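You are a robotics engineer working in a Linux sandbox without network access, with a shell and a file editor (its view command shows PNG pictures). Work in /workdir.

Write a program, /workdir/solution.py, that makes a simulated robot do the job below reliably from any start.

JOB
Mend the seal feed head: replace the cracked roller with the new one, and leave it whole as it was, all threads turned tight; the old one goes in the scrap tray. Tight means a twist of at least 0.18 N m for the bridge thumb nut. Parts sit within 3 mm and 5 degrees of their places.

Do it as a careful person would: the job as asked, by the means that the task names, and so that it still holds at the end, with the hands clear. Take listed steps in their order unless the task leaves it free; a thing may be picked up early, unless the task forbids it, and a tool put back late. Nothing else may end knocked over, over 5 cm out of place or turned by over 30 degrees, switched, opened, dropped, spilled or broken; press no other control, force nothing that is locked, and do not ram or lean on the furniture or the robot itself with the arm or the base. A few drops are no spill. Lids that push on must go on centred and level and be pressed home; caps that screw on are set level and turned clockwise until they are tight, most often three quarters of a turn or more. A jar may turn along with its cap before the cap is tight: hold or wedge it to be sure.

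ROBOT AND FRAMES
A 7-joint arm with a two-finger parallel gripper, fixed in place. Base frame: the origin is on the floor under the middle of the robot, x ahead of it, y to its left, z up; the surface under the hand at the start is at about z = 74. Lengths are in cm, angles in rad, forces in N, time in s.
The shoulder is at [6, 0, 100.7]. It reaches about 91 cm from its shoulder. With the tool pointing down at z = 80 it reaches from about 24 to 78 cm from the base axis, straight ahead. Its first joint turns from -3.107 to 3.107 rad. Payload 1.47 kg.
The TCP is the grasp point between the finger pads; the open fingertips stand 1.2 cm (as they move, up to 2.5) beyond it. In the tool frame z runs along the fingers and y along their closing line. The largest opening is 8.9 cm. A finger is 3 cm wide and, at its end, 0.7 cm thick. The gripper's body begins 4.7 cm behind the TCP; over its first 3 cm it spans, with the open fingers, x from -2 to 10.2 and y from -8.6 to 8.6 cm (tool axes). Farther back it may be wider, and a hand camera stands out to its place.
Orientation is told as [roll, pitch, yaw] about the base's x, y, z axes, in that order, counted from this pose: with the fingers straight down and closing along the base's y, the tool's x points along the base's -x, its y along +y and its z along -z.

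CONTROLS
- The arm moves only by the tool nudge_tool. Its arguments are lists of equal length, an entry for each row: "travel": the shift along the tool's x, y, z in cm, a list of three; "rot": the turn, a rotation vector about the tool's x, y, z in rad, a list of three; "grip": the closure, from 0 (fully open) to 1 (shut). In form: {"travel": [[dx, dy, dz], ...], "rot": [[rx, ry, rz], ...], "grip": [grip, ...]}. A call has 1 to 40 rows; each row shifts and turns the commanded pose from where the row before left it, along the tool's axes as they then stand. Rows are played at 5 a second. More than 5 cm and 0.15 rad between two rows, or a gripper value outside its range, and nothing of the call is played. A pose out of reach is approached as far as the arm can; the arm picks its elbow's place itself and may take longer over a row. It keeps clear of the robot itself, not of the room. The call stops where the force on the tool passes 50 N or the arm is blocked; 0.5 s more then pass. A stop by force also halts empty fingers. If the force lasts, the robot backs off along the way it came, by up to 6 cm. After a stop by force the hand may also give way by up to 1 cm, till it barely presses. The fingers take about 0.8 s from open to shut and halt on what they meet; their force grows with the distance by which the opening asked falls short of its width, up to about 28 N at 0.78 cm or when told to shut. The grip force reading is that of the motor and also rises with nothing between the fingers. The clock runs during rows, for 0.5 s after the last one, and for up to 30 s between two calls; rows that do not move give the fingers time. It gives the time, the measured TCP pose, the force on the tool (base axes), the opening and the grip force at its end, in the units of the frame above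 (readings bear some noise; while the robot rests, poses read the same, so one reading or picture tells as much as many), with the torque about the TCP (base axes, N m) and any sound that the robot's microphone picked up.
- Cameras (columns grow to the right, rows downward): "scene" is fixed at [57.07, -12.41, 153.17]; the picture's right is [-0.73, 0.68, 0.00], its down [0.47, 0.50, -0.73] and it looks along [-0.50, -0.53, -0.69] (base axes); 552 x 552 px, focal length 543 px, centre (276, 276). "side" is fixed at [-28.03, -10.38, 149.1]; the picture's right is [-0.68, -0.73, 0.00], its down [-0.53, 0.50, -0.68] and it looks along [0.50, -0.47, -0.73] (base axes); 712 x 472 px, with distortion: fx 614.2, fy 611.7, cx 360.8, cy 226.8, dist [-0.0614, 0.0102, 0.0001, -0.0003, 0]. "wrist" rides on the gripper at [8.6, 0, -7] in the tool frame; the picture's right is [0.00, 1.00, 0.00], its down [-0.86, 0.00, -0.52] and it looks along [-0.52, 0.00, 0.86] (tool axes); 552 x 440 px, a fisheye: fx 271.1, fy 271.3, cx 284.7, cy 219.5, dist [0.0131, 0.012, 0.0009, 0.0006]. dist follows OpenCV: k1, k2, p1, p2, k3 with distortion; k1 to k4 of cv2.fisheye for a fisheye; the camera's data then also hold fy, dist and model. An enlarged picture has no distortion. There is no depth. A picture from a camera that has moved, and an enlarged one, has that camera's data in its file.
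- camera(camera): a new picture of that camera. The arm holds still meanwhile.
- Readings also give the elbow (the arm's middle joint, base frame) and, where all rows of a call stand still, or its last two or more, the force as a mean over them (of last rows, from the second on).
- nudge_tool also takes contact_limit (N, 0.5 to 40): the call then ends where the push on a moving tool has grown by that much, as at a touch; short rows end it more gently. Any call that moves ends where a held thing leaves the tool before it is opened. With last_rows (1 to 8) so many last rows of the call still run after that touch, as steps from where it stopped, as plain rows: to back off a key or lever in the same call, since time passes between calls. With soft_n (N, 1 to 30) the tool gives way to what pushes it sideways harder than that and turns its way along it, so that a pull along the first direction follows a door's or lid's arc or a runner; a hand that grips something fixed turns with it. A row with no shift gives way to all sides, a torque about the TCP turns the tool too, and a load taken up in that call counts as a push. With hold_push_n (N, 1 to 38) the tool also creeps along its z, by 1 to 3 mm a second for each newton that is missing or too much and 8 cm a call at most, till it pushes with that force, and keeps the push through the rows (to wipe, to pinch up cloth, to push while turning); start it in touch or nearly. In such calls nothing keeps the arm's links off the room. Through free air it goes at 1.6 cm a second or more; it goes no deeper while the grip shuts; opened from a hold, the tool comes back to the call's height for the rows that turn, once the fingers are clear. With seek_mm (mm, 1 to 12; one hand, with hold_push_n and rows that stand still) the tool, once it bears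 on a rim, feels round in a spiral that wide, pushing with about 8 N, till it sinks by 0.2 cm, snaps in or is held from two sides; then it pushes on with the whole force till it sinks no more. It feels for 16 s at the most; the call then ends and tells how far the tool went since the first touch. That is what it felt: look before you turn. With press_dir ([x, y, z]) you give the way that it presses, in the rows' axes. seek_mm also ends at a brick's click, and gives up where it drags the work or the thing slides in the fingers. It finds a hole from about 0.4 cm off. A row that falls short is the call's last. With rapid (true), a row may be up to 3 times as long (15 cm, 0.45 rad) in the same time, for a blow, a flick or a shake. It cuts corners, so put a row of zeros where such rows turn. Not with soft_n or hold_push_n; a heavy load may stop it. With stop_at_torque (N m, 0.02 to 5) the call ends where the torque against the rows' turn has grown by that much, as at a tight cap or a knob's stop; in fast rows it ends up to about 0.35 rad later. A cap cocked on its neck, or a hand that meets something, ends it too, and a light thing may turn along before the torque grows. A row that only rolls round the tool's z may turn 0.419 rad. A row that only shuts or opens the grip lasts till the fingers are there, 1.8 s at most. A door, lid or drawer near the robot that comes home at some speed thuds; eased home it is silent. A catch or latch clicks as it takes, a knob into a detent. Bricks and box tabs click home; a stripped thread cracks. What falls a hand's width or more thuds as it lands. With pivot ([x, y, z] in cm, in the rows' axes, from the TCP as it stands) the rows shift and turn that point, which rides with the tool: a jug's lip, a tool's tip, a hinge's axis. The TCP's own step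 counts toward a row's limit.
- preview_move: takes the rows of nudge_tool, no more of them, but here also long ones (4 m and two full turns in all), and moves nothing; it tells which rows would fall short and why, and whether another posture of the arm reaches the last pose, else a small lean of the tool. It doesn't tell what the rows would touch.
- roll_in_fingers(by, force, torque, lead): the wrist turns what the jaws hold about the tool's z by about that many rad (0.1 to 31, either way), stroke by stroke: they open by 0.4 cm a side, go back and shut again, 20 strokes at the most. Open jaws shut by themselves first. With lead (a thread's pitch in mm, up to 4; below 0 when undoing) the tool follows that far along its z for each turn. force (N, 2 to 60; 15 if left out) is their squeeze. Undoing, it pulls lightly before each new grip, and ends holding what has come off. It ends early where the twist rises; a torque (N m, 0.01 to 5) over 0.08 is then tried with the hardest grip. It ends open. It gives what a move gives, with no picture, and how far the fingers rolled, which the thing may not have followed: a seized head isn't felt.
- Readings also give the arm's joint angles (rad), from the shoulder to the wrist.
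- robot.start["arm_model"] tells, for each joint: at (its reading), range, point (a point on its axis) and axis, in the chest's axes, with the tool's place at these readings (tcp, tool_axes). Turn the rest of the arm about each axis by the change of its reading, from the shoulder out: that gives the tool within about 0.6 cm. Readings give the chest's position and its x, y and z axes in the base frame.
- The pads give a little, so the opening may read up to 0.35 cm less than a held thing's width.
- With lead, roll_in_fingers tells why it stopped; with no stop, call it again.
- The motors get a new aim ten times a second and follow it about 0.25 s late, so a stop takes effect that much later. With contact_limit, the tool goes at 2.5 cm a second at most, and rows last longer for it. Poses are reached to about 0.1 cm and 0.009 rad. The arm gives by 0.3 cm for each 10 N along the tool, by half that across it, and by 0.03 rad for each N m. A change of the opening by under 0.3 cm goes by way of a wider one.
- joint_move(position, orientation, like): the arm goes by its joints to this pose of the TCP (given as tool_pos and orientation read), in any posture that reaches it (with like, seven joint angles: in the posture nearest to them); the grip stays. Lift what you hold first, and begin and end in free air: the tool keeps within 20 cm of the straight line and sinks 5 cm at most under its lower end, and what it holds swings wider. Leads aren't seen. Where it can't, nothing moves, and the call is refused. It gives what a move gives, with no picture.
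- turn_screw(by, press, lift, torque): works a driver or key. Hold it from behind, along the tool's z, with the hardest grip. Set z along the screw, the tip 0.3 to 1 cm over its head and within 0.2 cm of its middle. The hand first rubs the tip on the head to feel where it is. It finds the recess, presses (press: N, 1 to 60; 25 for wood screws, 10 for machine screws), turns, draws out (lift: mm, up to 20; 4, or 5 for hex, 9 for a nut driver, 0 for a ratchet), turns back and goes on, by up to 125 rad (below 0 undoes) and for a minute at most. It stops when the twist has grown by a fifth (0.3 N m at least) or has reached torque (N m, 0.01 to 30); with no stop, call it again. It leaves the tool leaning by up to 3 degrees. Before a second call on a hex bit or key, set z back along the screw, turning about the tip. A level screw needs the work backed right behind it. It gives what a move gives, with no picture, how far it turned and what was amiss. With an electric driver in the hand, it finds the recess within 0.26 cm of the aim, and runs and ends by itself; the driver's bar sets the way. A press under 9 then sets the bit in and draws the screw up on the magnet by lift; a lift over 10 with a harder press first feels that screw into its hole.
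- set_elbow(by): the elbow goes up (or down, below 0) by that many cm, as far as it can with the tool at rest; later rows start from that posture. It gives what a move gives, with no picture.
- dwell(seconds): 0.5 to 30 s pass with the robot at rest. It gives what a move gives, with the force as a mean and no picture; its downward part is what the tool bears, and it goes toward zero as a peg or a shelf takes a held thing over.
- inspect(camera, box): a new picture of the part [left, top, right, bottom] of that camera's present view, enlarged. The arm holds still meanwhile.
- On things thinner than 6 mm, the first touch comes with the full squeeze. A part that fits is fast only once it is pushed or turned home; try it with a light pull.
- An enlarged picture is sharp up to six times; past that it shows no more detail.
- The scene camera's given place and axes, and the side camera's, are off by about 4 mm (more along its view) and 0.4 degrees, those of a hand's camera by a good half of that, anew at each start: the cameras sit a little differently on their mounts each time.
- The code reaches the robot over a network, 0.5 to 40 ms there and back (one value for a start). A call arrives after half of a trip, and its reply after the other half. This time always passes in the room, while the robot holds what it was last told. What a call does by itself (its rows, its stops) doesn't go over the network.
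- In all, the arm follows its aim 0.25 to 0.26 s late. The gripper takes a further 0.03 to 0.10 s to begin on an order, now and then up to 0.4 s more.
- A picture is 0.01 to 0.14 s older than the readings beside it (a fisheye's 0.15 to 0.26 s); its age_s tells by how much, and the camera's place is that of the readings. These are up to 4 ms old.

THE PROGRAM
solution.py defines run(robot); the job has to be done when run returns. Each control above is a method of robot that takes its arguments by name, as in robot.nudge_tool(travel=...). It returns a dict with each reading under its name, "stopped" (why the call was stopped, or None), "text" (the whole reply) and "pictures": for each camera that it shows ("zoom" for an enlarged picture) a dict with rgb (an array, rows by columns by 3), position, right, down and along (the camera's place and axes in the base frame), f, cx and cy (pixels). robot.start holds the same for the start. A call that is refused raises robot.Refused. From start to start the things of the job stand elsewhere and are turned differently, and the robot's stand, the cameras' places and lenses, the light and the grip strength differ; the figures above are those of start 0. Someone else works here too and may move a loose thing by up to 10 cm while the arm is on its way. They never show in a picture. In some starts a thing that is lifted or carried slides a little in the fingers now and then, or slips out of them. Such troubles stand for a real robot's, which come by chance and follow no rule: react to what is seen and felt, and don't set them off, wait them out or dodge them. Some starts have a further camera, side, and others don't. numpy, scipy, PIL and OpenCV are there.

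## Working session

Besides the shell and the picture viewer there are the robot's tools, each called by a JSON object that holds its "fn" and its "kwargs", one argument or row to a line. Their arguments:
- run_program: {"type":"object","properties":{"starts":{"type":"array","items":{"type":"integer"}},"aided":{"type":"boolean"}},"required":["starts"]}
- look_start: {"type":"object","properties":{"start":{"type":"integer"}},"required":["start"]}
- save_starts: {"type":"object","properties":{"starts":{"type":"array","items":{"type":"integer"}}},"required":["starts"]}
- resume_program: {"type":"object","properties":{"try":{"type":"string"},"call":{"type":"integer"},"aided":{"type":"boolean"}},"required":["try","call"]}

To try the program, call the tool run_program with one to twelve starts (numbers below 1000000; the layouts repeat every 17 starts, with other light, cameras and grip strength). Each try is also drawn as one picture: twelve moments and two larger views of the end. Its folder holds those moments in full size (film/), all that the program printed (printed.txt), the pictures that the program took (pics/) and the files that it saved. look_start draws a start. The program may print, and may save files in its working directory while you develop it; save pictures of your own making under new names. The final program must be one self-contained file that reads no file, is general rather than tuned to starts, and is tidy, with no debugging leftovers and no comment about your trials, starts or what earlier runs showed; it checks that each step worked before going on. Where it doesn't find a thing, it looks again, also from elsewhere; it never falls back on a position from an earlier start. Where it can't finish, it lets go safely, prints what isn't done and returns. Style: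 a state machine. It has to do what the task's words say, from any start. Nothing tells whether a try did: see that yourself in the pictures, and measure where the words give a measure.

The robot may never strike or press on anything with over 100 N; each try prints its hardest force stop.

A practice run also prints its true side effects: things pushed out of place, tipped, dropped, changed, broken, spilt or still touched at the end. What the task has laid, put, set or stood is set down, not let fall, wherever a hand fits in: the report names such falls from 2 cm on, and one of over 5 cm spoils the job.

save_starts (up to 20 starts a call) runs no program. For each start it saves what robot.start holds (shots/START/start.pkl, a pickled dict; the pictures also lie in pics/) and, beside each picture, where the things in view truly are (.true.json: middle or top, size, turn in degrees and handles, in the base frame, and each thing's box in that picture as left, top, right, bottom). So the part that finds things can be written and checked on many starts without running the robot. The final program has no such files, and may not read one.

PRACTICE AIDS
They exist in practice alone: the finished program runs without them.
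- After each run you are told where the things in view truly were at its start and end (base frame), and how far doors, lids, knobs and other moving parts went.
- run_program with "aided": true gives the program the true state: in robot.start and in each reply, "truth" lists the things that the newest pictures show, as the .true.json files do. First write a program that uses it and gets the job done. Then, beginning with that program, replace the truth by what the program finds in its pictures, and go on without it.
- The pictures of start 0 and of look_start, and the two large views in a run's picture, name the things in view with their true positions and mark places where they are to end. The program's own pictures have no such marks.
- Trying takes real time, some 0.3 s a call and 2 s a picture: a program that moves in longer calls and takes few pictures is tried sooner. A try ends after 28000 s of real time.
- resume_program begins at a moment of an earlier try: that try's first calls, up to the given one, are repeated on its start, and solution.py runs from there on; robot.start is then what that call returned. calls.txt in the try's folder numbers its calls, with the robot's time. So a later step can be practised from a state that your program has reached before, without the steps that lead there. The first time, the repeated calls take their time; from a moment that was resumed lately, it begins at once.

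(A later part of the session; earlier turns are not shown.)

```bash
cd /workdir; ls; ls dev runs; cat dev/motion.py
```

```text
base.py
dev
lsheet.py
pics
runs
sheet.py
shots
solution.py
start0
dev:
aided1.py
aided2.py
motion.py

runs:
002_start4
003_start4
004_start4
005_start4
006_start4
007_start12
007_start5
007_start7
008_start0
008_start1
008_start10
008_start11
008_start12
008_start13
008_start15
008_start16
008_start2
008_start3
008_start6
008_start8
import math

import cv2
import numpy as np
from scipy.optimize import least_squares
from scipy.spatial.transform import Rotation

UP = np.array([0.0, 0.0, 1.0])
TOOL_DOWN = np.diag([-1.0, 1.0, -1.0])
FULL_OPENING = 8.9


def wrap(angle):
    return (angle + math.pi) % (2 * math.pi) - math.pi


def heading(angle):
    return np.array([math.cos(angle), math.sin(angle), 0.0])


def at(point, z):
    return np.array([point[0], point[1], z], float)


def gap(a, b):
    return math.hypot(a[0] - b[0], a[1] - b[1])


def tool_axes(angles):
    return Rotation.from_euler("xyz", angles).as_matrix() @ TOOL_DOWN


def tool_angles(axes):
    return Rotation.from_matrix(axes @ TOOL_DOWN).as_euler("xyz")


def upright(yaw):
    return tool_axes([0.0, 0.0, yaw])


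def tip_reach(opening):
    return float(np.interp(opening, [0, 1.8, 2.7, 3.6, 4.4, 5.3, 6.2, 7.6, 8.9],
                           [2.45, 2.54, 2.52, 2.47, 2.40, 2.25, 2.07, 1.70, 1.25]))


def closure(opening):
    return float(np.clip(1 - opening / FULL_OPENING, 0, 1))


class Arm:
    def __init__(self, robot):
        self.robot = robot
        self.read(robot.start, 1.0)
        self.grip = closure(self.opening)
        joints = np.array(robot.start["arm_model"]["point"])
        self.shoulder = np.array(robot.start["chest position"]) + joints[1]
        self.span = np.linalg.norm(joints[3] - joints[1]) + np.linalg.norm(joints[5] - joints[3])

    def read(self, reply, trust):
        self.reply = reply
        self.pos = np.array(reply["tool_pos"], float)
        self.axes = tool_axes(reply["orientation"])
        self.opening = reply["opening"]
        self.joints = reply["joint angles"]
        if trust >= 1 or reply["stopped"] or np.linalg.norm(self.pos - self.aim) > 0.5:
            self.aim, self.aim_axes = self.pos.copy(), self.axes.copy()
        else:
            self.aim = self.aim + trust * (self.pos - self.aim)
            lag = Rotation.from_matrix(self.aim_axes.T @ self.axes).as_rotvec()
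            share = 1.0 if np.linalg.norm(lag) > 0.04 else trust / 2
            self.aim_axes = self.aim_axes @ Rotation.from_rotvec(share * lag).as_matrix()
        return reply

    def bearing(self, point):
        return math.atan2(point[1] - self.shoulder[1], point[0] - self.shoulder[0])

    def wrist_angle(self, point, axes):
        return wrap(self.bearing(point) + math.pi - tool_angles(axes)[2])

    def slack(self, point, axes):
        to_shoulder = self.shoulder - (point - 24.7 * axes[:, 2])
        along = to_shoulder @ axes[:, 2]
        across = math.sqrt(max(to_shoulder @ to_shoulder - along ** 2, 0.0))
        return self.span - math.hypot(along, across - 7.6)

    def rows(self, travel, rot, grips=None, trust=0.5, **options):
        grips = [self.grip] * len(travel) if grips is None else grips
        self.grip = grips[-1]
        for shift, turn in zip(travel, rot):
            self.aim = self.aim + self.aim_axes @ np.array(shift, float)
            self.aim_axes = self.aim_axes @ Rotation.from_rotvec(turn).as_matrix()
        reply = self.robot.nudge_tool(travel=[[float(v) for v in row] for row in travel],
                                      rot=[[float(v) for v in row] for row in rot],
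                                      grip=[float(g) for g in grips], **options)
        return self.read(reply, trust)

    def line(self, point, axes=None, step=4.5, rest=1, trust=0.5, **options):
        axes = self.aim_axes if axes is None else axes
        shift = np.array(point, float) - self.aim
        first = tool_angles(self.aim_axes)
        turn = tool_angles(axes) - first
        turn[2] = wrap(turn[2])
        wrist = self.joints[6] + wrap(self.bearing(point) - self.bearing(self.aim)) - turn[2]
        if abs(wrist) > 3.3 and abs(turn[2]) > 0.05:
            turn[2] += math.copysign(2 * math.pi, wrist)
        count = max(1, math.ceil(np.linalg.norm(shift) / step), math.ceil(np.abs(turn).sum() / 0.145))
        travel, rot, before = [], [], self.aim_axes
        for i in range(count):
            after = tool_axes(first + turn * (i + 1) / count)
            travel.append(before.T @ shift / count)
            rot.append(Rotation.from_matrix(before.T @ after).as_rotvec())
            before = after
        travel += [np.zeros(3)] * rest
        rot += [np.zeros(3)] * rest
        for i in range(0, len(travel), 40):
            last = i + 40 >= len(travel)
            reply = self.rows(travel[i:i + 40], rot[i:i + 40], trust=trust if last else 0.0, **options)
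            if reply["stopped"]:
                break
        return reply

    def settle(self, point, axes=None, within=0.07):
        axes = self.aim_axes if axes is None else axes
        for _ in range(4):
            self.line(point, axes)
            if gap(self.pos, point) < within and abs(self.pos[2] - point[2]) < 0.15:
                break

    def set_grip(self, grip):
        return self.rows([np.zeros(3)], [np.zeros(3)], [grip], trust=0.0)
```

```bash
cd /workdir; cat dev/aided2.py
```

```text
def project(c,P):
    d=np.atleast_2d(P)-c['position']; x=d@c['right'];y=d@c['down'];z=d@c['along']
    a=x/z;b=y/z; fy=c.get('fy',c['f'])
    if c.get('model')=='fisheye':
        r=np.hypot(x,y)+1e-9; t=np.arctan2(r,z); k=c['dist']; td=t*(1+k[0]*t**2+k[1]*t**4+k[2]*t**6+k[3]*t**8); a=x/r*td;b=y/r*td
    return np.stack([c['cx']+c['f']*a,c['cy']+fy*b],-1)
KNOWN=['stopped', 'text', 'time_s', 'tool_pos', 'orientation', 'force', 'ft_torque', 'opening', 'grip_force', 'joint angles', 'elbow', "joints allow a turn about the tool's z of", 'chest position', 'chest axes', 'truth', 'pictures','mean force']
def show(t,r): print(t,r['time_s'],r['tool_pos'],r['orientation'],r['force'],r['ft_torque'],r['opening'],r['grip_force'],(r['stopped'] or '')[:int(40 if 'changed by' in (r['stopped'] or '') else 200)],{k:v for k,v in r.items() if k not in KNOWN and 'stopped in' not in k} or '')
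import pickle
def boxd(P,c,yaw,h,z0,z1):
    d=P-at(c,(z0+z1)/2); u=heading(yaw); v=heading(yaw+math.pi/2)
    q=np.abs(np.stack([d@u,d@v,d[:,2]],1))-[h[0],h[1],(z1-z0)/2]
def hand(w):
    t=tip_reach(w); P=[]
    for s in (-1,1):
        for x in (-1.5,0,1.5):
            for y,z in ((0,t),(0.9,t),(1.6,t-1.3),(1.8,t-3),(2.8,t-4.5),(4.2,-4.7)): P.append([x,s*(w/2+y),z])
    for x in (-2.2,2.2,5,8,10.2):
        for y in (-2,2): P.append([x,y,-4.7]); P.append([x,y,-9])
    return np.array(P)
class Done(Exception): pass
def run(robot):
    try: run2(robot)
    except Done: pass
def run2(robot):
    a=Arm(robot); W={}; log=[]
    def upd(tr):
        nuts=[]
        for t in tr:
            if 'centre' in t:
                if 'nut' in t['name']: nuts.append(t)
                else: W[t['name']]=t
            elif t['name']=='scrap': W['scrap tray']=dict(centre=t['top'],yaw=t['yaw'])
        W['nuts']=nuts
    upd(robot.start['truth'])
    wc=robot.start['pictures']['wrist']
    mp=a.axes.T@(wc['position']-a.pos); mR={k:a.axes.T@wc[k] for k in ('right','down','along')}
    def snap(tag,P=None,half=90):
        if P is None: r=robot.camera(camera='wrist'); pic=r['pictures']['wrist']
        else:
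            c=dict(wc); c['position']=a.pos+a.axes@mp; c.update({k:a.axes@v for k,v in mR.items()})
            u=project(c,P)[0]; x=int(np.clip(u[0],half,552-half)); y=int(np.clip(u[1],half,440-half))
            r=robot.inspect(camera='wrist',box=[x-half,y-half,x+half,y+half]); pic=r['pictures']['zoom']
        upd(r['truth']); log.append((tag,pic,a.pos,a.axes,r['truth'],a.opening)); pickle.dump(log,open('log.pkl','wb'))
    def scene(tag):
        r=robot.camera(camera='scene'); upd(r['truth']); log.append((tag,r['pictures']['scene'],a.pos,a.axes,r['truth'],a.opening))
    def thing(n,near):
        if n=='nut': return min(W['nuts'],key=lambda t:np.linalg.norm(t['centre']-near))
        return W[n]
    o=np.array(W['axle bridge']['centre']); hy=math.radians(W['axle bridge']['yaw']); u=np.array(W['cracked roller']['centre'])-o; u=heading(math.atan2(u[1],u[0]))
    hy=math.atan2(u[1],u[0])
    yaw=min((hy,hy+math.pi),key=lambda y:abs(a.wrist_angle(o,upright(y)))); R=upright(yaw)
    n=heading(hy+math.pi/2)
    H=88.5
    def go(p,R=None):
        r=a.line(p,R)
        if r['stopped'] or np.linalg.norm(a.pos-p)>0.5: show('OFF',r); print(p)
    def clear(P,skip=()):
        d=[boxd(P,o,hy,(10.3,4.4),60,77.5).min(),boxd(P,o,hy,(9.2,2.9),60,84).min()]
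        t=W['scrap tray']
        if 'tray' not in skip: d.append(boxd(P,t['centre'],math.radians(t['yaw']),(7,5.5),60,77).min())
        if 'new' not in skip: d.append(boxd(P,W['new roller']['centre'],0,(2.5,2.5),60,76.4).min())
        for k,(c,h) in parked.items():
            if k not in skip: d.append(boxd(P,c,hy,h,60,75.6).min())
        # leaflet side
        d.append((14+0.5*(P[:,2]-74)+(P-o)@n).min())
        return min(d)
    parked={}
    def spot(name,h):
        best=None
        for s in np.arange(-20,21,2.):
            for t in np.arange(-14,26,2.):
                c=at(o+s*u+t*n,76.7)
                if a.slack(at(c,H),R)<1.5: continue
                P=np.vstack([c+hand(5)@R.T]+[at(c+i*h[0]*u+j*h[1]*n,74) for i in (-1,-.5,0,.5,1) for j in (-1,1)])
                d=clear(P); sc=min(d,3.5)*10-gap(c,o)
                if best is None or sc>best[0]: best=(sc,c)
        parked[name]=(best[1],h); return best[1]
    def held(name,tag):
        if a.opening<1:
            print('DROPPED',name,tag,a.pos); c0=a.pos.copy(); a.grip=0; go(at(a.pos,92)); snap('drop'); scene('drop_scene'); print(W['nuts'] if name=='nut' else W[name])
            for t in (W['nuts'] if name=='nut' else [W[name]]):
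                c=np.array(t['centre'])
                if a.slack(at(c,90),R)>0.5: go(at(c,90)); snap('drop_near',c,90)
            raise Done
        snap(tag,a.pos+a.axes@[0,0,2.0],95); t=thing(name,a.pos); off=np.array(t['centre'])-a.pos
        print(' held',tag,np.round(a.axes.T@off,2),t['tilt'],a.opening); return off
    def put(c,zt,w):
        go(at(c,H)); a.line(at(c,zt+1.0)); show('touch',a.line(at(c,zt-0.8),step=0.2,rest=0,contact_limit=3))
        a.set_grip(closure(w)); go(at(c,H))
    def roll(by,row=0.4):
        k=max(1,math.ceil(abs(by)/row)); return [np.zeros(3)]*k,[[0,0,by/k]]*k
    def stroke(by,**opt):
        t,r=roll(-by); a.rows(t,r,[closure(3.9)]*len(t),trust=0.0)
    a.grip=0
    go(at(a.pos,max(a.pos[2],110)))
    b=a.bearing(o); q=at(a.shoulder+50*heading(b),109)
    like=[b,0.3,0,1.4,0,1.4,a.wrist_angle(o,R)]
    show('jm',a.read(robot.joint_move(position=list(map(float,q)),orientation=list(map(float,tool_angles(R))),like=like),1)); print(a.joints)
    snap('high')
    mid=at(o,97)
    while a.slack(mid,R)<1: mid=mid-heading(a.bearing(o))
    q=at(mid,105)
    while a.slack(q,R)<1: q=q-heading(a.bearing(o))
    go(q,R); snap('over'); scene('scene1'); go(mid,R); snap('over2'); snap('over2z',at(o,82),130)
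    b=a.bearing(o)
    for k,(q7,z) in enumerate(((-2.2,90),(-0.75,88),(0.75,90),(2.2,88))):
        Rk=upright(b+math.pi-q7); go(at(o,z),Rk); snap('cal%d'%k,at(o,82.3),100)
    print('joints',a.joints)
    def probe(sg,n=9):
        a.set_grip(1); T=[]
        for k in range(n):
            rep=a.rows([np.zeros(3)],[[0,0,sg*0.008]],trust=0); T.append((rep['orientation'][2],rep['ft_torque'][2],rep.get('heard','')))
        print('PROBE',sg,T); a.set_grip(closure(4.0))
    studs=[o+7.8*u,o-7.8*u]
    def wrist_to(q,grip=None):
        t,r=roll(q-a.joints[6]); return t,r
    for i,s in enumerate(studs):
        a.grip=closure(4.2); go(at(s,H),R); a.settle(at(s,85.1),R)
        tot=0
        if i==0: probe(-1)
        for k in range(12):
            t,r=roll(2.2-a.joints[6]); a.rows([np.zeros(3)]+t+[np.zeros(3)],[np.zeros(3)]+r+[np.zeros(3)],[closure(4.0)]*(len(t)+2),trust=0.3)
            e=a.pos.copy()
            a.line(at(s,85.1+min(tot/62.8,0.6)))
            t,r=roll(-4.4); rep=a.rows([np.zeros(3)]+t+[np.zeros(3)],[np.zeros(3)]+r+[np.zeros(3)],[1]*(len(t)+2),trust=0); tot+=4.4
            show('  un %d'%k,rep)
            if k in (1,7): print('   J',a.joints,rep['elbow'])
            if k>=7:
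                z=a.pos[2]; rep=a.line(a.aim+[0,0,0.45],step=0.1,rest=0,contact_limit=4); show('  pull',rep)
                if not rep['stopped'] and rep['force'][2]>-3: break
        print('joints',a.joints)
        go(at(s,H)); go(at(s,H),R); held('nut','nut_up%d'%i)
        c=spot('nut%d'%i,(1.3,1.3)); go(at(c,H)); held('nut','nut_over%d'%i); put(c,76.9,4.2)
    a.grip=closure(4.0); go(at(o,H),R); snap('studs',at(o,82.3),130); a.settle(at(o,84.0),R); show('grip',a.set_grip(1)); a.line(at(o,86.5),step=0.5); go(at(o,H)); held('axle bridge','bridge_up')
    c=spot('bridge',(9,1.2)); go(at(c,H)); held('axle bridge','bridge_over'); put(c,76.7,4.0)
    ax=o+2.5*u
    a.grip=closure(3.6); go(at(ax,H),R); snap('flange_on',at(ax,80),110); a.settle(at(ax,82.95),R); show('grip',a.set_grip(1)); a.line(at(ax,86),step=0.5); go(at(ax,H)); held('guide flange','flange_up')
    c=spot('flange',(2.8,2.8)); go(at(c,H)); held('guide flange','flange_over'); put(c,77.1,3.6)
    a.grip=closure(6.6); go(at(ax,H),R); snap('old_on',at(ax,80),110); a.settle(at(ax,80.3),R); show('grip',a.set_grip(1)); a.line(at(ax,85.5),step=0.8); go(at(ax,H)); held('cracked roller','old_up')
    scene('scene2')
    t=W['scrap tray']; c=np.array(t['centre']); ty=math.radians(t['yaw'])
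    Rt=min((upright(ty+math.pi/2),upright(ty-math.pi/2)),key=lambda X:abs(a.wrist_angle(c,X)))
    go(at(c,H),Rt); snap('tray'); held('cracked roller','old_over'); c=np.array(W['scrap tray']['centre']); put(c,77.2,6.4); snap('tray_after')
    scene('scene3')
    def pick(name,key,w,zt,near,yaws=None):
        for attempt in range(3):
            t=thing(name,near); c=np.array(t['centre'],float); best=None
            ys=np.arange(0,2*math.pi,0.2) if key!='bridge' else [math.radians(t['yaw']),math.radians(t['yaw'])+math.pi]
            for y in ys:
                for tilt in (0,0.15,0.3,0.45):
                    Rg=upright(y)@Rotation.from_rotvec([0,tilt,0]).as_matrix(); p=at(c,zt)
                    if a.slack(at(c,H if tilt==0 else 82),Rg)<0.8 or abs(a.wrist_angle(c,Rg))>2.7: continue
                    sc=min(clear(p+hand(w)@Rg.T,(key,)),2.0)-4*tilt-0.1*abs(wrap(y-yaw))
                    if best is None or sc>best[0]: best=(sc,Rg,tilt)
            _,Rg,tilt=best; a.grip=closure(w)
            q=at(c,H)
            while a.slack(q,Rg)<0.8: q=q-heading(a.bearing(c))
            go(q,Rg); snap(key+'_wide'); go(at(c,82),Rg); snap(key+'_near',c,90)
            t=thing(name,c)
            if gap(t['centre'],c)<0.3: break
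            print('MOVED',key,c,t); near=np.array(t['centre']); go(q,Rg)
        print('pick',key,t,best[0],tilt)
        a.settle(at(c,zt+2.6),Rg); show('down',a.line(at(c,zt+0.8*tilt),step=0.5,contact_limit=5)); show('grip',a.set_grip(1))
        if a.opening<1:
            print('MISSED',key); a.set_grip(closure(w)); go(q); snap('missed'); scene('missed_scene'); return pick(name,key,w,zt,near)
        go(at(c,82)); held(name,key+'_lifted'); go(q)
        parked.pop(key,None)
        return tilt
    def mount(name,key,c,zc,rise,w):
        go(at(c,H),R); off=held(name,key+'_above')
        a.settle(at(c,zc+rise+0.6)-off,R); off=held(name,key+'_close'); a.settle(at(c,zc+rise+0.4)-off,R)
        show('ins',a.line(at(c,zc-0.5)-off,step=0.2,contact_limit=4,rest=0))
        print('   depth',round(a.pos[2]+off[2]-zc,2))
        if a.pos[2]+off[2]>zc+0.3:
            show('seek',a.rows([np.zeros(3)]*5,[np.zeros(3)]*5,trust=1,hold_push_n=6,seek_mm=4))
            show('ins',a.line(at(a.aim,zc-0.5-off[2]),step=0.2,contact_limit=4,rest=0))
        held(name,key+'_in'); print('   ->',thing(name,a.pos))
        if w: a.set_grip(closure(w)); go(at(c,H)); snap(key+'_done',at(c,zc),110)
        return a.pos[2]+off[2]-zc
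    tilt=pick('new roller','new',7.0,76.7,None)
    if tilt:
        c=spot('new',(2.5,2.5)); put(c,77.0,6.6); snap('reparked'); pick('new roller','new',7.0,76.7,None)
    mount('new roller','new',ax,78.7,4.8,6.4)
    pick('guide flange','flange',3.8,77.0,None); mount('guide flange','flange',ax,80.5,2.4,3.6)
    pick('axle bridge','bridge',4.2,76.72,None); mount('axle bridge','bridge',o,81.8,2.3,4.0)
    for i,s in enumerate(studs):
        pick('nut','nut%d'%i,4.2,76.85,parked['nut%d'%i][0])
        if mount('nut','nut%d'%i,s,83.7,0.7,0)>0.3: print('NOT ON'); return
        t,r=roll(2.2-a.joints[6],0.3); show('first',a.rows(t,r,trust=1,hold_push_n=3,stop_at_torque=0.12)); z=a.pos[2]; tot=0
        show('pull',a.line(a.aim+[0,0,0.3],step=0.06,rest=0,contact_limit=3))
        z=85.65
        for k in range(10):
            t,r=roll(-2.2-a.joints[6]); a.rows([np.zeros(3)]+t+[np.zeros(3)],[np.zeros(3)]+r+[np.zeros(3)],[closure(4.0)]*(len(t)+2),trust=0.3)
            a.line(at(s,max(85.1,z-tot/62.8))); a.set_grip(closure(2.1))
            t,r=roll(4.4); rep=a.rows(t+[np.zeros(3)],r+[np.zeros(3)],trust=0,stop_at_torque=0.12); tot+=4.4
            show('  on %d'%k,rep)
            if rep['stopped']: break
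        t,r=roll(-1.5-a.joints[6]); a.rows([np.zeros(3)]+t+[np.zeros(3)],[np.zeros(3)]+r+[np.zeros(3)],[closure(4.0)]*(len(t)+2),trust=0.3)
        a.line(at(s,85.1))
        for k in range(3):
            rep=a.read(robot.roll_in_fingers(by=12,force=25,lead=1.0,torque=0.25),1); show('roll',rep)
            if rep['stopped']: break
        probe(-1 if i==0 else 1,9 if i==0 else 14)
        a.set_grip(closure(4.0)); go(at(s,H)); snap('nut_done',at(s,83),100); print(thing('nut',a.pos))
    go(at(o,92),R); snap('end'); scene('scene_end'); pickle.dump(log,open('log.pkl','wb'))
```

```bash
cd /workdir; for s in 0 1 2 3 6 8 10 11 12 13 15 16; do echo "== $s"; grep -E "held |MISSED|MOVED|leant|DROPPED|NOT ON" runs/008_start$s/printed.txt | sed 's/ held //' | cut -c1-110 | tr '\n' '|' | cut -c1-1500; echo; done
```

```text
== 0
nut_up0 [0.06 0.02 1.96] 0 2.59|nut_over0 [0.07 0.01 2.02] 0 2.59|nut_up1 [-0.08 -0.01  2.06] 0 2.55|nut_over1 [-0.04 -0.02  2.05] 0 2.55|bridge_up [0.08 0.03 2.16] 0 2.4|bridge_over [-0.01 -0.01  2.22] 0 2.4|flange_up [ 0.03 -0.06  2.44] 0 2.08|flange_over [0.02 0.04 2.4 ] 0 2.08|old_up [ 0.06 -0.03  1.7 ] 0 4.99|old_over [ 0.09 -0.01  1.7 ] 0 4.99|new_lifted [-0.04 -0.    1.48] 0 4.9|new_above [-0.06  0.01  1.52] 0 4.9|new_close [-0.12 -0.    1.51] 0 4.9|new_in [-0.13 -0.05  1.53] 0 4.9|flange_lifted [-0.15  0.01  2.43] 0 2.11|flange_above [-0.1   0.01  2.5 ] 1 2.11|flange_close [-0.08  0.03  2.47] 1 2.11|flange_in [-0.06  0.03  2.44] 1 2.11|bridge_lifted [0.06 0.   2.07] 0 2.41|bridge_above [-0.05  0.03  2.07] 0 2.41|bridge_close [-0.05 -0.05  2.07] 0 2.41|bridge_in [0.02 0.02 2.12] 0 2.41|nut0_lifted [-0.03  0.01  2.11] 0 2.56|nut0_above [-0.07 -0.02  2.17] 0 2.56|nut0_close [-0.05  0.03  2.1 ] 0 2.56|nut0_in [-0.02 -0.02  2.15] 0 2.56|nut1_lifted [-0.05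  0.04  2.1 ] 1 2.57|nut1_above [0.03 0.01 2.04] 1 2.57|nut1_close [0.02 0.04 2.04] 1 2.57|nut1_in [0.01 0.   2.04] 0 2.57|

== 1
nut_up0 [-0.15  0.02  1.97] 0 2.61|nut_over0 [-0.1  -0.04  1.98] 0 2.61|nut_up1 [-0.05 -0.04  2.18] 0 2.55|nut_over1 [-0.06  0.02  2.16] 0 2.55|bridge_up [ 0.02 -0.01  2.05] 0 2.42|bridge_over [-0.04 -0.02  2.09] 0 2.42|flange_up [0.04 0.04 2.47] 0 2.11|flange_over [-0.02 -0.01  2.55] 0 2.11|old_up [-0.03  0.04  1.66] 0 4.99|old_over [-0.04 -0.11  1.57] 0 4.99|new_lifted [ 0.06 -0.01  1.68] 0 4.91|new_above [ 0.03 -0.02  1.66] 0 4.91|new_close [-0.02  0.03  1.66] 0 4.91|new_in [0.01 0.07 1.67] 0 4.91|flange_lifted [0.17 0.05 2.49] 0 2.13|flange_above [ 0.19 -0.03  2.52] 0 2.13|flange_close [0.13 0.04 2.49] 0 2.13|flange_in [0.2  0.01 2.45] 1 2.13|bridge_lifted [ 0.12 -0.03  2.04] 0 2.4|bridge_above [0.11 0.02 2.13] 0 2.4|bridge_close [0.14 0.05 2.06] 0 2.4|bridge_in [ 0.12 -0.03  2.09] 0 2.4|nut0_lifted [ 0.   -0.01  2.17] 0 2.59|nut0_above [-0.05 -0.02  2.2 ] 0 2.59|nut0_close [0.01 0.04 2.14] 0 2.59|nut0_in [-0.01  0.    2.17] 0 2.59|nut1_lifted [-0.04 -0.    2.13] 1 2.55|nut1_above [-0.08  0.01  2.05] 1 2.55|nut1_close [-0.07  0.04  2.04] 1 2.55|nut1_in [-0.06  0.01  2.08] 0 2.55|

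== 2
nut_up0 [0.06 0.03 2.04] 0 2.61|nut_over0 [0.03 0.03 2.02] 0 2.61|nut_up1 [-0.07  0.01  2.04] 0 2.58|nut_over1 [-0.06 -0.02  2.08] 0 2.58|bridge_up [-0.01  0.    2.2 ] 0 2.43|bridge_over [-0.02  0.01  2.13] 0 2.43|flange_up [0.07 0.01 2.48] 0 2.09|flange_over [ 0.09 -0.08  2.48] 0 2.09|old_up [-0.01 -0.02  1.58] 0 5.0|old_over [ 0.01 -0.05  1.67] 1 5.0|new_lifted [-0.02  0.01  1.59] 0 4.94|new_above [-0.02 -0.04  1.6 ] 0 4.94|new_close [-0.01  0.02  1.6 ] 0 4.94|new_in [-0.07 -0.01  1.58] 0 4.94|flange_lifted [-0.03  0.01  2.39] 0 2.13|flange_above [-0.04 -0.02  2.49] 0 2.13|flange_close [-0.1   0.04  2.41] 0 2.13|flange_in [-0.1  -0.04  2.45] 0 2.13|bridge_lifted [0.17 0.04 2.17] 0 2.41|bridge_above [ 0.14 -0.04  2.27] 0 2.41|bridge_close [0.22 0.06 2.17] 0 2.41|seek 356.4 [64.96, 19.74, 83.98] [0.002, 0.002, -1.555] [-0.6, 0.1, 0.1] [-0.11, 0.04, -0.06] 2.41 27.7 stoppe|bridge_in [0.26 0.03 2.18] 0 2.41|nut0_lifted [0.03 0.02 2.12] 0 2.57|nut0_above [-0.04 -0.04  2.1 ] 1 2.57|nut0_close [-0.04 -0.04  2.11] 1 2.57|nut0_in [-0.02  0.    2.14] 0 2.57|nut1_lifted [0.14 0.   2.08] 0 2.57|nut1_above [0.12 0.03 2.02] 0 2.57|nut1_close [ 0.05 -0.03  2.09] 0 2.57|seek 506.6 [64.99, 12.15, 85.71] [0.0, 0.0, -1.571] [0.1, 0.8, 0.5] [0.0, 0.03, 0.0] 2.57 27.7 stopped in row |nut1_in [0.05 0.01 2.01] 0 2.57|

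== 3
nut_up0 [-0.06  0.03  2.05] 0 2.47|nut_over0 [-0.12 -0.02  2.08] 0 2.47|nut_up1 [-0.04  0.01  2.08] 0 2.59|nut_over1 [-0.08  0.04  2.06] 0 2.59|bridge_up [0.19 0.03 2.32] 0 2.38|bridge_over [ 0.11 -0.02  2.28] 0 2.38|flange_up [-0.07  0.01  2.43] 0 2.05|flange_over [-0.05 -0.03  2.46] 0 2.05|old_up [-0.06 -0.03  1.59] 0 5.0|old_over [ 0.04 -0.02  1.61] 1 5.0|new_lifted [ 0.05 -0.01  1.58] 0 4.95|new_above [ 0.04 -0.04  1.55] 0 4.95|new_close [0.04 0.04 1.57] 0 4.95|seek 301.1 [64.96, 27.54, 80.28] [-0.012, -0.006, -1.574] [-0.7, -0.6, 0.6] [-0.01, -0.01, 0.0] 4.95 27.3 stop|new_in [0.05 0.05 1.58] 1 4.95|flange_lifted [-0.08  0.04  2.27] 0 2.11|flange_above [-0.12 -0.03  2.29] 0 2.11|flange_close [-0.1   0.01  2.26] 0 2.11|flange_in [-0.12  0.02  2.27] 0 2.11|MISSED bridge|bridge_lifted [-0.   -0.05  2.17] 0 2.42|bridge_above [ 0.06 -0.01  2.13] 0 2.42|bridge_close [0.06 0.03 2.24] 0 2.42|bridge_in [ 0.06 -0.03  2.17] 0 2.42|nut0_lifted [0.12 0.01 2.07] 1 2.51|nut0_above [0.15 0.02 2.09] 1 2.51|nut0_close [ 0.16 -0.    2.03] 1 2.51|nut0_in [0.09 0.02 2.04] 0 2.51|nut1_lifted [-0.01  0.03  2.05] 1 2.58|nut1_above [-0.09 -0.02  2.05] 1 2.58|nut1_close [-0.07 -0.03  2.02] 1 2.58|nut1_in [-0.06  0.02  2.  ] 0 2.58|

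== 6
nut_up0 [ 0.01 -0.02  2.06] 0 2.48|nut_over0 [-0.01 -0.04  2.1 ] 0 2.48|nut_up1 [-0.04  0.05  2.12] 0 2.58|nut_over1 [0.05 0.04 2.04] 0 2.58|bridge_up [-0.   -0.02  2.38] 0 2.41|bridge_over [ 0.06 -0.03  2.33] 0 2.41|flange_up [-0.06 -0.01  2.52] 0 2.06|flange_over [-0.09 -0.05  2.51] 0 2.06|old_up [-0.1  -0.    1.67] 0 4.99|old_over [-0.01  0.05  1.66] 0 4.99|new_lifted [0.27 0.02 1.54] 0 4.99|new_above [0.25 0.03 1.57] 0 4.99|new_close [0.27 0.03 1.59] 0 4.99|seek 288.6 [32.24, -60.07, 80.28] [0.0, 0.0, 3.14] [0.0, 0.1, -0.3] [0.01, 0.01, -0.01] 4.99 27.7 stopped in r|new_in [0.26 0.03 1.58] 0 4.99|flange_lifted [0.08 0.01 2.47] 0 2.14|flange_above [0.09 0.05 2.42] 0 2.14|flange_close [0.09 0.01 2.4 ] 0 2.14|seek 318.2 [32.36, -59.96, 82.91] [0.004, 0.011, -3.135] [0.6, -0.9, 0.6] [0.02, 0.02, 0.01] 2.14 28.1 stopped|flange_in [0.1  0.03 2.41] 0 2.14|bridge_lifted [-0.03 -0.04  2.29] 0 2.41|bridge_above [-0.02 -0.03  2.24] 1 2.41|bridge_close [-0.1   0.02  2.33] 0 2.41|bridge_in [-0.05 -0.04  2.29] 0 2.41|nut0_lifted [ 0.02 -0.03  1.99] 0 2.49|nut0_above [0.07 0.05 2.03] 1 2.49|nut0_close [0.04 0.02 2.03] 0 2.49|nut0_in [0.04 0.01 2.03] 0 2.49|nut1_lifted [-0.    0.    2.09] 0 2.59|nut1_above [0.1  0.02 2.05] 0 2.59|nut1_close [ 0.04 -0.01  2.11] 0 2.59|nut1_in [0.06 0.01 2.07] 0 2.59|

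== 8
nut_up0 [-0.07 -0.01  2.02] 0 2.47|nut_over0 [-0.07  0.01  1.99] 0 2.47|nut_up1 [ 0.04 -0.02  2.04] 0 2.59|nut_over1 [0.01 0.03 2.07] 0 2.59|bridge_up [-0.01  0.05  2.19] 0 2.37|bridge_over [-0.09  0.04  2.24] 0 2.37|flange_up [-0.06  0.04  2.41] 0 2.1|flange_over [-0.09  0.03  2.47] 0 2.1|DROPPED cracked roller old_up [70.    2.55 88.52]|

== 10
nut_up0 [ 0.05 -0.02  2.04] 0 2.6|nut_over0 [0.   0.01 1.99] 0 2.6|nut_up1 [-0.05  0.03  2.  ] 0 2.56|nut_over1 [0.03 0.04 2.02] 0 2.56|bridge_up [0.05 0.01 2.06] 0 2.38|bridge_over [ 0.09 -0.05  2.14] 0 2.38|flange_up [ 0.03 -0.04  2.52] 0 2.05|flange_over [0.01 0.03 2.48] 0 2.05|old_up [0.06 0.   1.65] 0 4.97|old_over [-0.02  0.04  1.77] 0 4.97|new_lifted [-0.02  0.    1.55] 0 5.01|new_above [-0.   -0.03  1.57] 0 5.01|new_close [0.02 0.06 1.57] 0 5.01|new_in [-0.06 -0.    1.59] 0 5.01|flange_lifted [-0.05  0.03  2.43] 0 2.12|flange_above [0.01 0.03 2.41] 0 2.12|flange_close [-0.02 -0.03  2.32] 0 2.12|flange_in [0.03 0.01 2.38] 0 2.12|bridge_lifted [-0.05  0.01  2.19] 0 2.42|bridge_above [-0.02  0.01  2.23] 0 2.42|bridge_close [-0.    0.04  2.17] 0 2.42|bridge_in [-0.02  0.02  2.21] 0 2.42|nut0_lifted [-0.06  0.04  2.14] 0 2.57|nut0_above [-0.05  0.01  2.14] 0 2.57|nut0_close [-0.02 -0.02  2.13] 0 2.57|nut0_in [-0.03 -0.01  2.16] 0 2.57|nut1_lifted [ 0.02 -0.01  2.02] 0 2.55|nut1_above [ 0.05 -0.04  2.01] 1 2.55|nut1_close [ 0.07 -0.02  2.03] 1 2.55|nut1_in [0.02 0.01 2.03] 0 2.55|

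== 11
nut_up0 [0.03 0.01 1.98] 0 2.6|nut_over0 [-0.01  0.01  2.  ] 0 2.6|nut_up1 [-0.08 -0.03  2.02] 0 2.55|nut_over1 [-0.06  0.02  1.98] 0 2.55|bridge_up [0.   0.02 2.25] 1 2.41|bridge_over [0.09 0.   2.27] 0 2.41|flange_up [0.03 0.01 2.55] 0 2.1|flange_over [-0.02 -0.04  2.49] 0 2.1|old_up [0.04 0.01 1.64] 1 5.01|old_over [0.01 0.01 1.72] 1 5.01|new_lifted [ 0.1  -0.02  1.67] 0 4.92|new_above [ 0.11 -0.04  1.66] 0 4.92|new_close [ 0.09 -0.01  1.69] 0 4.92|new_in [ 0.1  -0.02  1.66] 0 4.92|flange_lifted [ 0.02 -0.03  2.32] 0 2.11|flange_above [0.09 0.02 2.32] 0 2.11|flange_close [ 0.04 -0.05  2.35] 0 2.11|flange_in [ 0.04 -0.03  2.37] 0 2.11|bridge_lifted [ 0.06 -0.04  2.29] 0 2.43|bridge_above [ 0.03 -0.    2.3 ] 1 2.43|bridge_close [0.12 0.02 2.26] 0 2.43|bridge_in [0.05 0.05 2.27] 0 2.43|nut0_lifted [-0.02 -0.03  2.15] 1 2.56|nut0_above [0.02 0.   2.11] 1 2.56|nut0_close [-0.01  0.02  2.04] 1 2.56|nut0_in [-0.01  0.03  2.09] 0 2.56|nut1_lifted [-0.03 -0.03  2.08] 0 2.53|nut1_above [-0.06  0.02  2.05] 1 2.53|nut1_close [-0.05  0.    2.05] 1 2.53|nut1_in [-0.05  0.01  2.03] 0 2.53|

== 12
nut_up0 [0.13 0.01 2.03] 0 2.52|nut_over0 [ 0.07 -0.06  1.99] 1 2.52|nut_up1 [0.14 0.01 2.14] 0 2.57|nut_over1 [ 0.15 -0.    2.08] 0 2.57|bridge_up [-0.04  0.03  2.23] 0 2.41|bridge_over [0.01 0.05 2.27] 0 2.41|DROPPED guide flange flange_up [69.99  2.51 88.6 ]|

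== 13
nut_up0 [-0.05  0.03  2.07] 0 2.59|nut_over0 [-0.05 -0.    1.99] 0 2.59|nut_up1 [-0.11 -0.02  2.05] 0 2.45|nut_over1 [-0.03  0.01  2.09] 0 2.45|bridge_up [-0.09 -0.06  2.28] 0 2.4|bridge_over [-0.03  0.05  2.21] 0 2.4|flange_up [-0.04 -0.    2.44] 0 2.07|flange_over [0.01 0.03 2.39] 0 2.07|DROPPED cracked roller old_up [64.85  2.44 88.57]|

== 15
nut_up0 [-0.02 -0.05  1.96] 0 2.57|nut_over0 [ 0.04 -0.03  1.98] 0 2.57|nut_up1 [-0.01 -0.05  2.04] 0 2.47|nut_over1 [-0.03  0.02  1.97] 0 2.47|bridge_up [-0.01  0.04  2.24] 0 2.41|bridge_over [0.06 0.02 2.23] 0 2.41|flange_up [-0.08 -0.04  2.48] 0 2.09|flange_over [-0.09 -0.02  2.46] 0 2.09|old_up [0.03 0.04 1.61] 0 5.01|old_over [0.01 0.02 1.52] 0 5.01|new_lifted [-0.04  0.03  1.36] 0 4.92|new_above [-0.1   0.04  1.37] 0 4.92|new_close [-0.05 -0.    1.3 ] 0 4.92|new_in [-0.08  0.06  1.31] 0 4.92|flange_lifted [0.04 0.01 2.66] 0 2.12|flange_above [ 0.09 -0.01  2.71] 0 2.12|flange_close [0.05 0.01 2.68] 0 2.12|seek 326.4 [64.9, 2.34, 83.19] [0.015, 0.007, -1.566] [0.1, 0.1, -0.1] [0.0, 0.01, 0.0] 2.12 27.8 stopped in r|flange_in [0.13 0.05 2.69] 1 2.12|bridge_lifted [ 0.16 -0.04  2.07] 0 2.38|bridge_above [ 0.1  -0.02  2.14] 0 2.38|bridge_close [0.19 0.01 2.1 ] 0 2.38|bridge_in [ 0.18 -0.    2.08] 0 2.38|nut0_lifted [-0.14  0.02  2.09] 1 2.58|nut0_above [-0.08  0.05  2.05] 0 2.58|nut0_close [-0.07 -0.04  2.14] 1 2.58|nut0_in [-0.08  0.    1.99] 0 2.58|nut1_lifted [ 0.05 -0.    1.97] 1 2.53|nut1_above [ 0.1  -0.02  1.98] 1 2.53|nut1_close [0.02 0.02 2.  ] 1 2.53|nut1_in [0.08 0.   1.99] 0 2.53|

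== 16
nut_up0 [0.   0.03 1.97] 0 2.59|nut_over0 [-0.03  0.04  1.92] 0 2.59|nut_up1 [0.09 0.05 2.06] 0 2.54|nut_over1 [0.1  0.03 1.98] 0 2.54|bridge_up [ 0.06 -0.    6.82] 0 1.35|OFF 220.1 [69.93, 20.16, 88.57] [-0.002, -0.002, -1.576] [-0.2, 0.9, -0.6] [-0.08, -0.04, -0.03] 0.0 23.0 stop|DROPPED axle bridge bridge_over [69.93 20.16 88.57]|
```

```bash
cd /workdir; for s in 0 1 2 3 6 10 11 15; do echo "== $s"; grep -E "^PROBE" runs/008_start$s/printed.txt | python3 -c "
import sys
for l in sys.stdin:
    _,sg,T=l.split(' ',2); T=eval(T); print(sg,' '.join('%.3f:%.2f'%(t[0]-T[0][0],t[1]) for t in T))
"; done
```

```text
== 0
-1 0.000:0.00 0.006:0.03 0.015:-0.03 0.022:-0.01 0.031:-0.05 0.038:-0.04 0.047:-0.06 0.055:-0.01 0.064:-0.03
-1 0.000:-0.21 0.005:-0.14 0.017:-0.20 0.024:-0.21 0.031:-0.21 0.037:-0.16 0.053:-0.19 0.058:-0.17 0.063:-0.10
1 0.000:0.09 -0.006:0.21 -0.018:0.28 -0.023:0.09 -0.029:0.20 -0.041:0.21 -0.046:0.18 -0.058:0.21 -0.062:0.16 -0.074:0.18 -0.079:0.27 -0.089:0.22 -0.094:0.16 -0.105:0.19
== 1
-1 0.000:-0.02 0.008:-0.04 0.019:0.00 0.025:-0.04 0.034:-0.14 0.041:-0.04 0.049:-0.03 0.057:-0.05 0.066:-0.06
-1 0.000:-0.09 0.007:-0.21 0.016:-0.16 0.023:-0.16 0.032:-0.16 0.041:-0.20 0.048:-0.07 0.058:-0.14 0.065:-0.06
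1 0.000:-0.02 -0.001:0.20 -0.010:0.29 -0.019:0.35 -0.028:0.34 -0.033:0.21 -0.042:0.34 -0.050:0.36 -0.059:0.26 -0.064:0.26 -0.078:0.23 -0.082:0.08 -0.094:0.14 -0.101:0.18
== 2
-1 0.000:-0.05 0.007:-0.03 0.015:-0.11 0.022:-0.02 0.033:-0.07 0.042:-0.02 0.050:-0.04 0.057:-0.08 0.064:-0.10
-1 0.000:-0.10 0.006:-0.15 0.013:-0.18 0.020:-0.17 0.027:-0.14 0.042:-0.13 0.049:-0.20 0.054:-0.11 0.061:-0.11
1 0.000:0.26 -0.004:0.13 -0.012:0.31 -0.021:0.31 -0.035:0.33 -0.037:0.11 -0.046:0.27 -0.053:0.37 -0.063:0.30 -0.067:0.29 -0.075:0.30 -0.082:0.28 -0.091:0.23 -0.100:0.48
== 3
-1 0.000:-0.05 0.007:-0.07 0.014:-0.07 0.023:-0.04 0.030:-0.02 0.039:-0.01 0.047:-0.04 0.054:-0.03 0.063:-0.01
-1 0.000:-0.16 0.005:-0.18 0.018:-0.18 0.025:-0.22 0.030:-0.19 0.042:-0.20 0.047:-0.16 0.058:-0.08 0.063:-0.11
1 0.000:0.15 -0.005:0.18 -0.011:0.12 -0.021:0.21 -0.026:0.14 -0.039:0.23 -0.044:0.14 -0.049:0.22 -0.061:0.23 -0.067:0.15 -0.079:0.30 -0.084:0.30 -0.095:0.19 -0.102:0.32
== 6
-1 0.000:-0.06 0.007:-0.05 0.016:-0.10 0.022:-0.04 0.031:-0.04 0.040:-0.06 0.047:-0.05 0.056:-0.07 0.064:-0.02
-1 0.000:-0.17 -6.279:-0.11 -6.274:-0.23 -6.258:-0.18 -6.253:-0.18 -6.248:-0.19 -6.235:-0.09 -6.230:-0.17 -6.223:-0.14
1 0.000:-0.03 -0.004:0.20 -0.014:0.24 -0.025:0.17 -0.028:0.28 -0.037:0.28 -0.047:0.34 -0.053:0.21 -0.062:0.35 -0.072:0.34 -0.077:0.19 -0.086:0.21 -0.096:0.25 -0.102:0.19
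== 10
-1 0.000:-0.05 0.007:-0.04 0.015:-0.09 0.021:-0.03 0.028:-0.04 0.039:-0.11 0.046:-0.04 0.053:-0.04 0.062:-0.09
-1 0.000:0.02 0.003:-0.21 0.016:-0.27 0.021:-0.22 0.026:-0.23 0.040:-0.19 0.045:-0.12 0.050:-0.12 0.064:-0.12
1 0.000:0.23 -0.005:0.14 -0.010:0.21 -0.024:0.13 -0.028:0.19 -0.033:0.21 -0.047:0.19 -0.051:0.20 -0.064:0.25 -0.070:0.14 -0.073:0.14 -0.088:0.17 -0.092:0.17 -0.098:0.20
== 11
-1 0.000:-0.04 0.009:-0.08 0.018:-0.06 0.025:-0.05 0.032:-0.07 0.041:-0.04 0.047:-0.05 0.056:-0.10 0.063:-0.01
-1 0.000:-0.18 0.005:-0.17 0.021:-0.09 0.026:-0.12 0.032:-0.17 0.038:-0.16 0.047:-0.19 0.054:-0.09 0.061:-0.19
1 0.000:0.18 -0.003:0.20 -0.014:0.17 -0.024:0.30 -0.030:0.16 -0.038:0.31 -0.049:0.21 -0.052:0.12 -0.063:0.30 -0.073:0.25 -0.079:0.27 -0.089:0.20 -0.096:0.06 -0.100:0.12
== 15
-1 0.000:-0.05 0.008:0.07 0.015:0.01 0.024:-0.01 0.033:-0.02 0.041:-0.08 0.049:-0.05 0.055:-0.05 0.066:-0.04
-1 0.000:-0.26 0.004:-0.22 0.011:-0.18 0.023:-0.23 0.029:-0.14 0.034:-0.14 0.048:-0.17 0.053:-0.18 0.058:-0.24
1 0.000:0.14 -0.004:0.21 -0.018:0.26 -0.023:0.13 -0.035:0.27 -0.040:0.22 -0.044:0.17 -0.056:0.31 -0.061:0.23 -0.072:0.21 -0.082:0.32 -0.088:0.23 -0.103:0.11 -0.105:0.23
```

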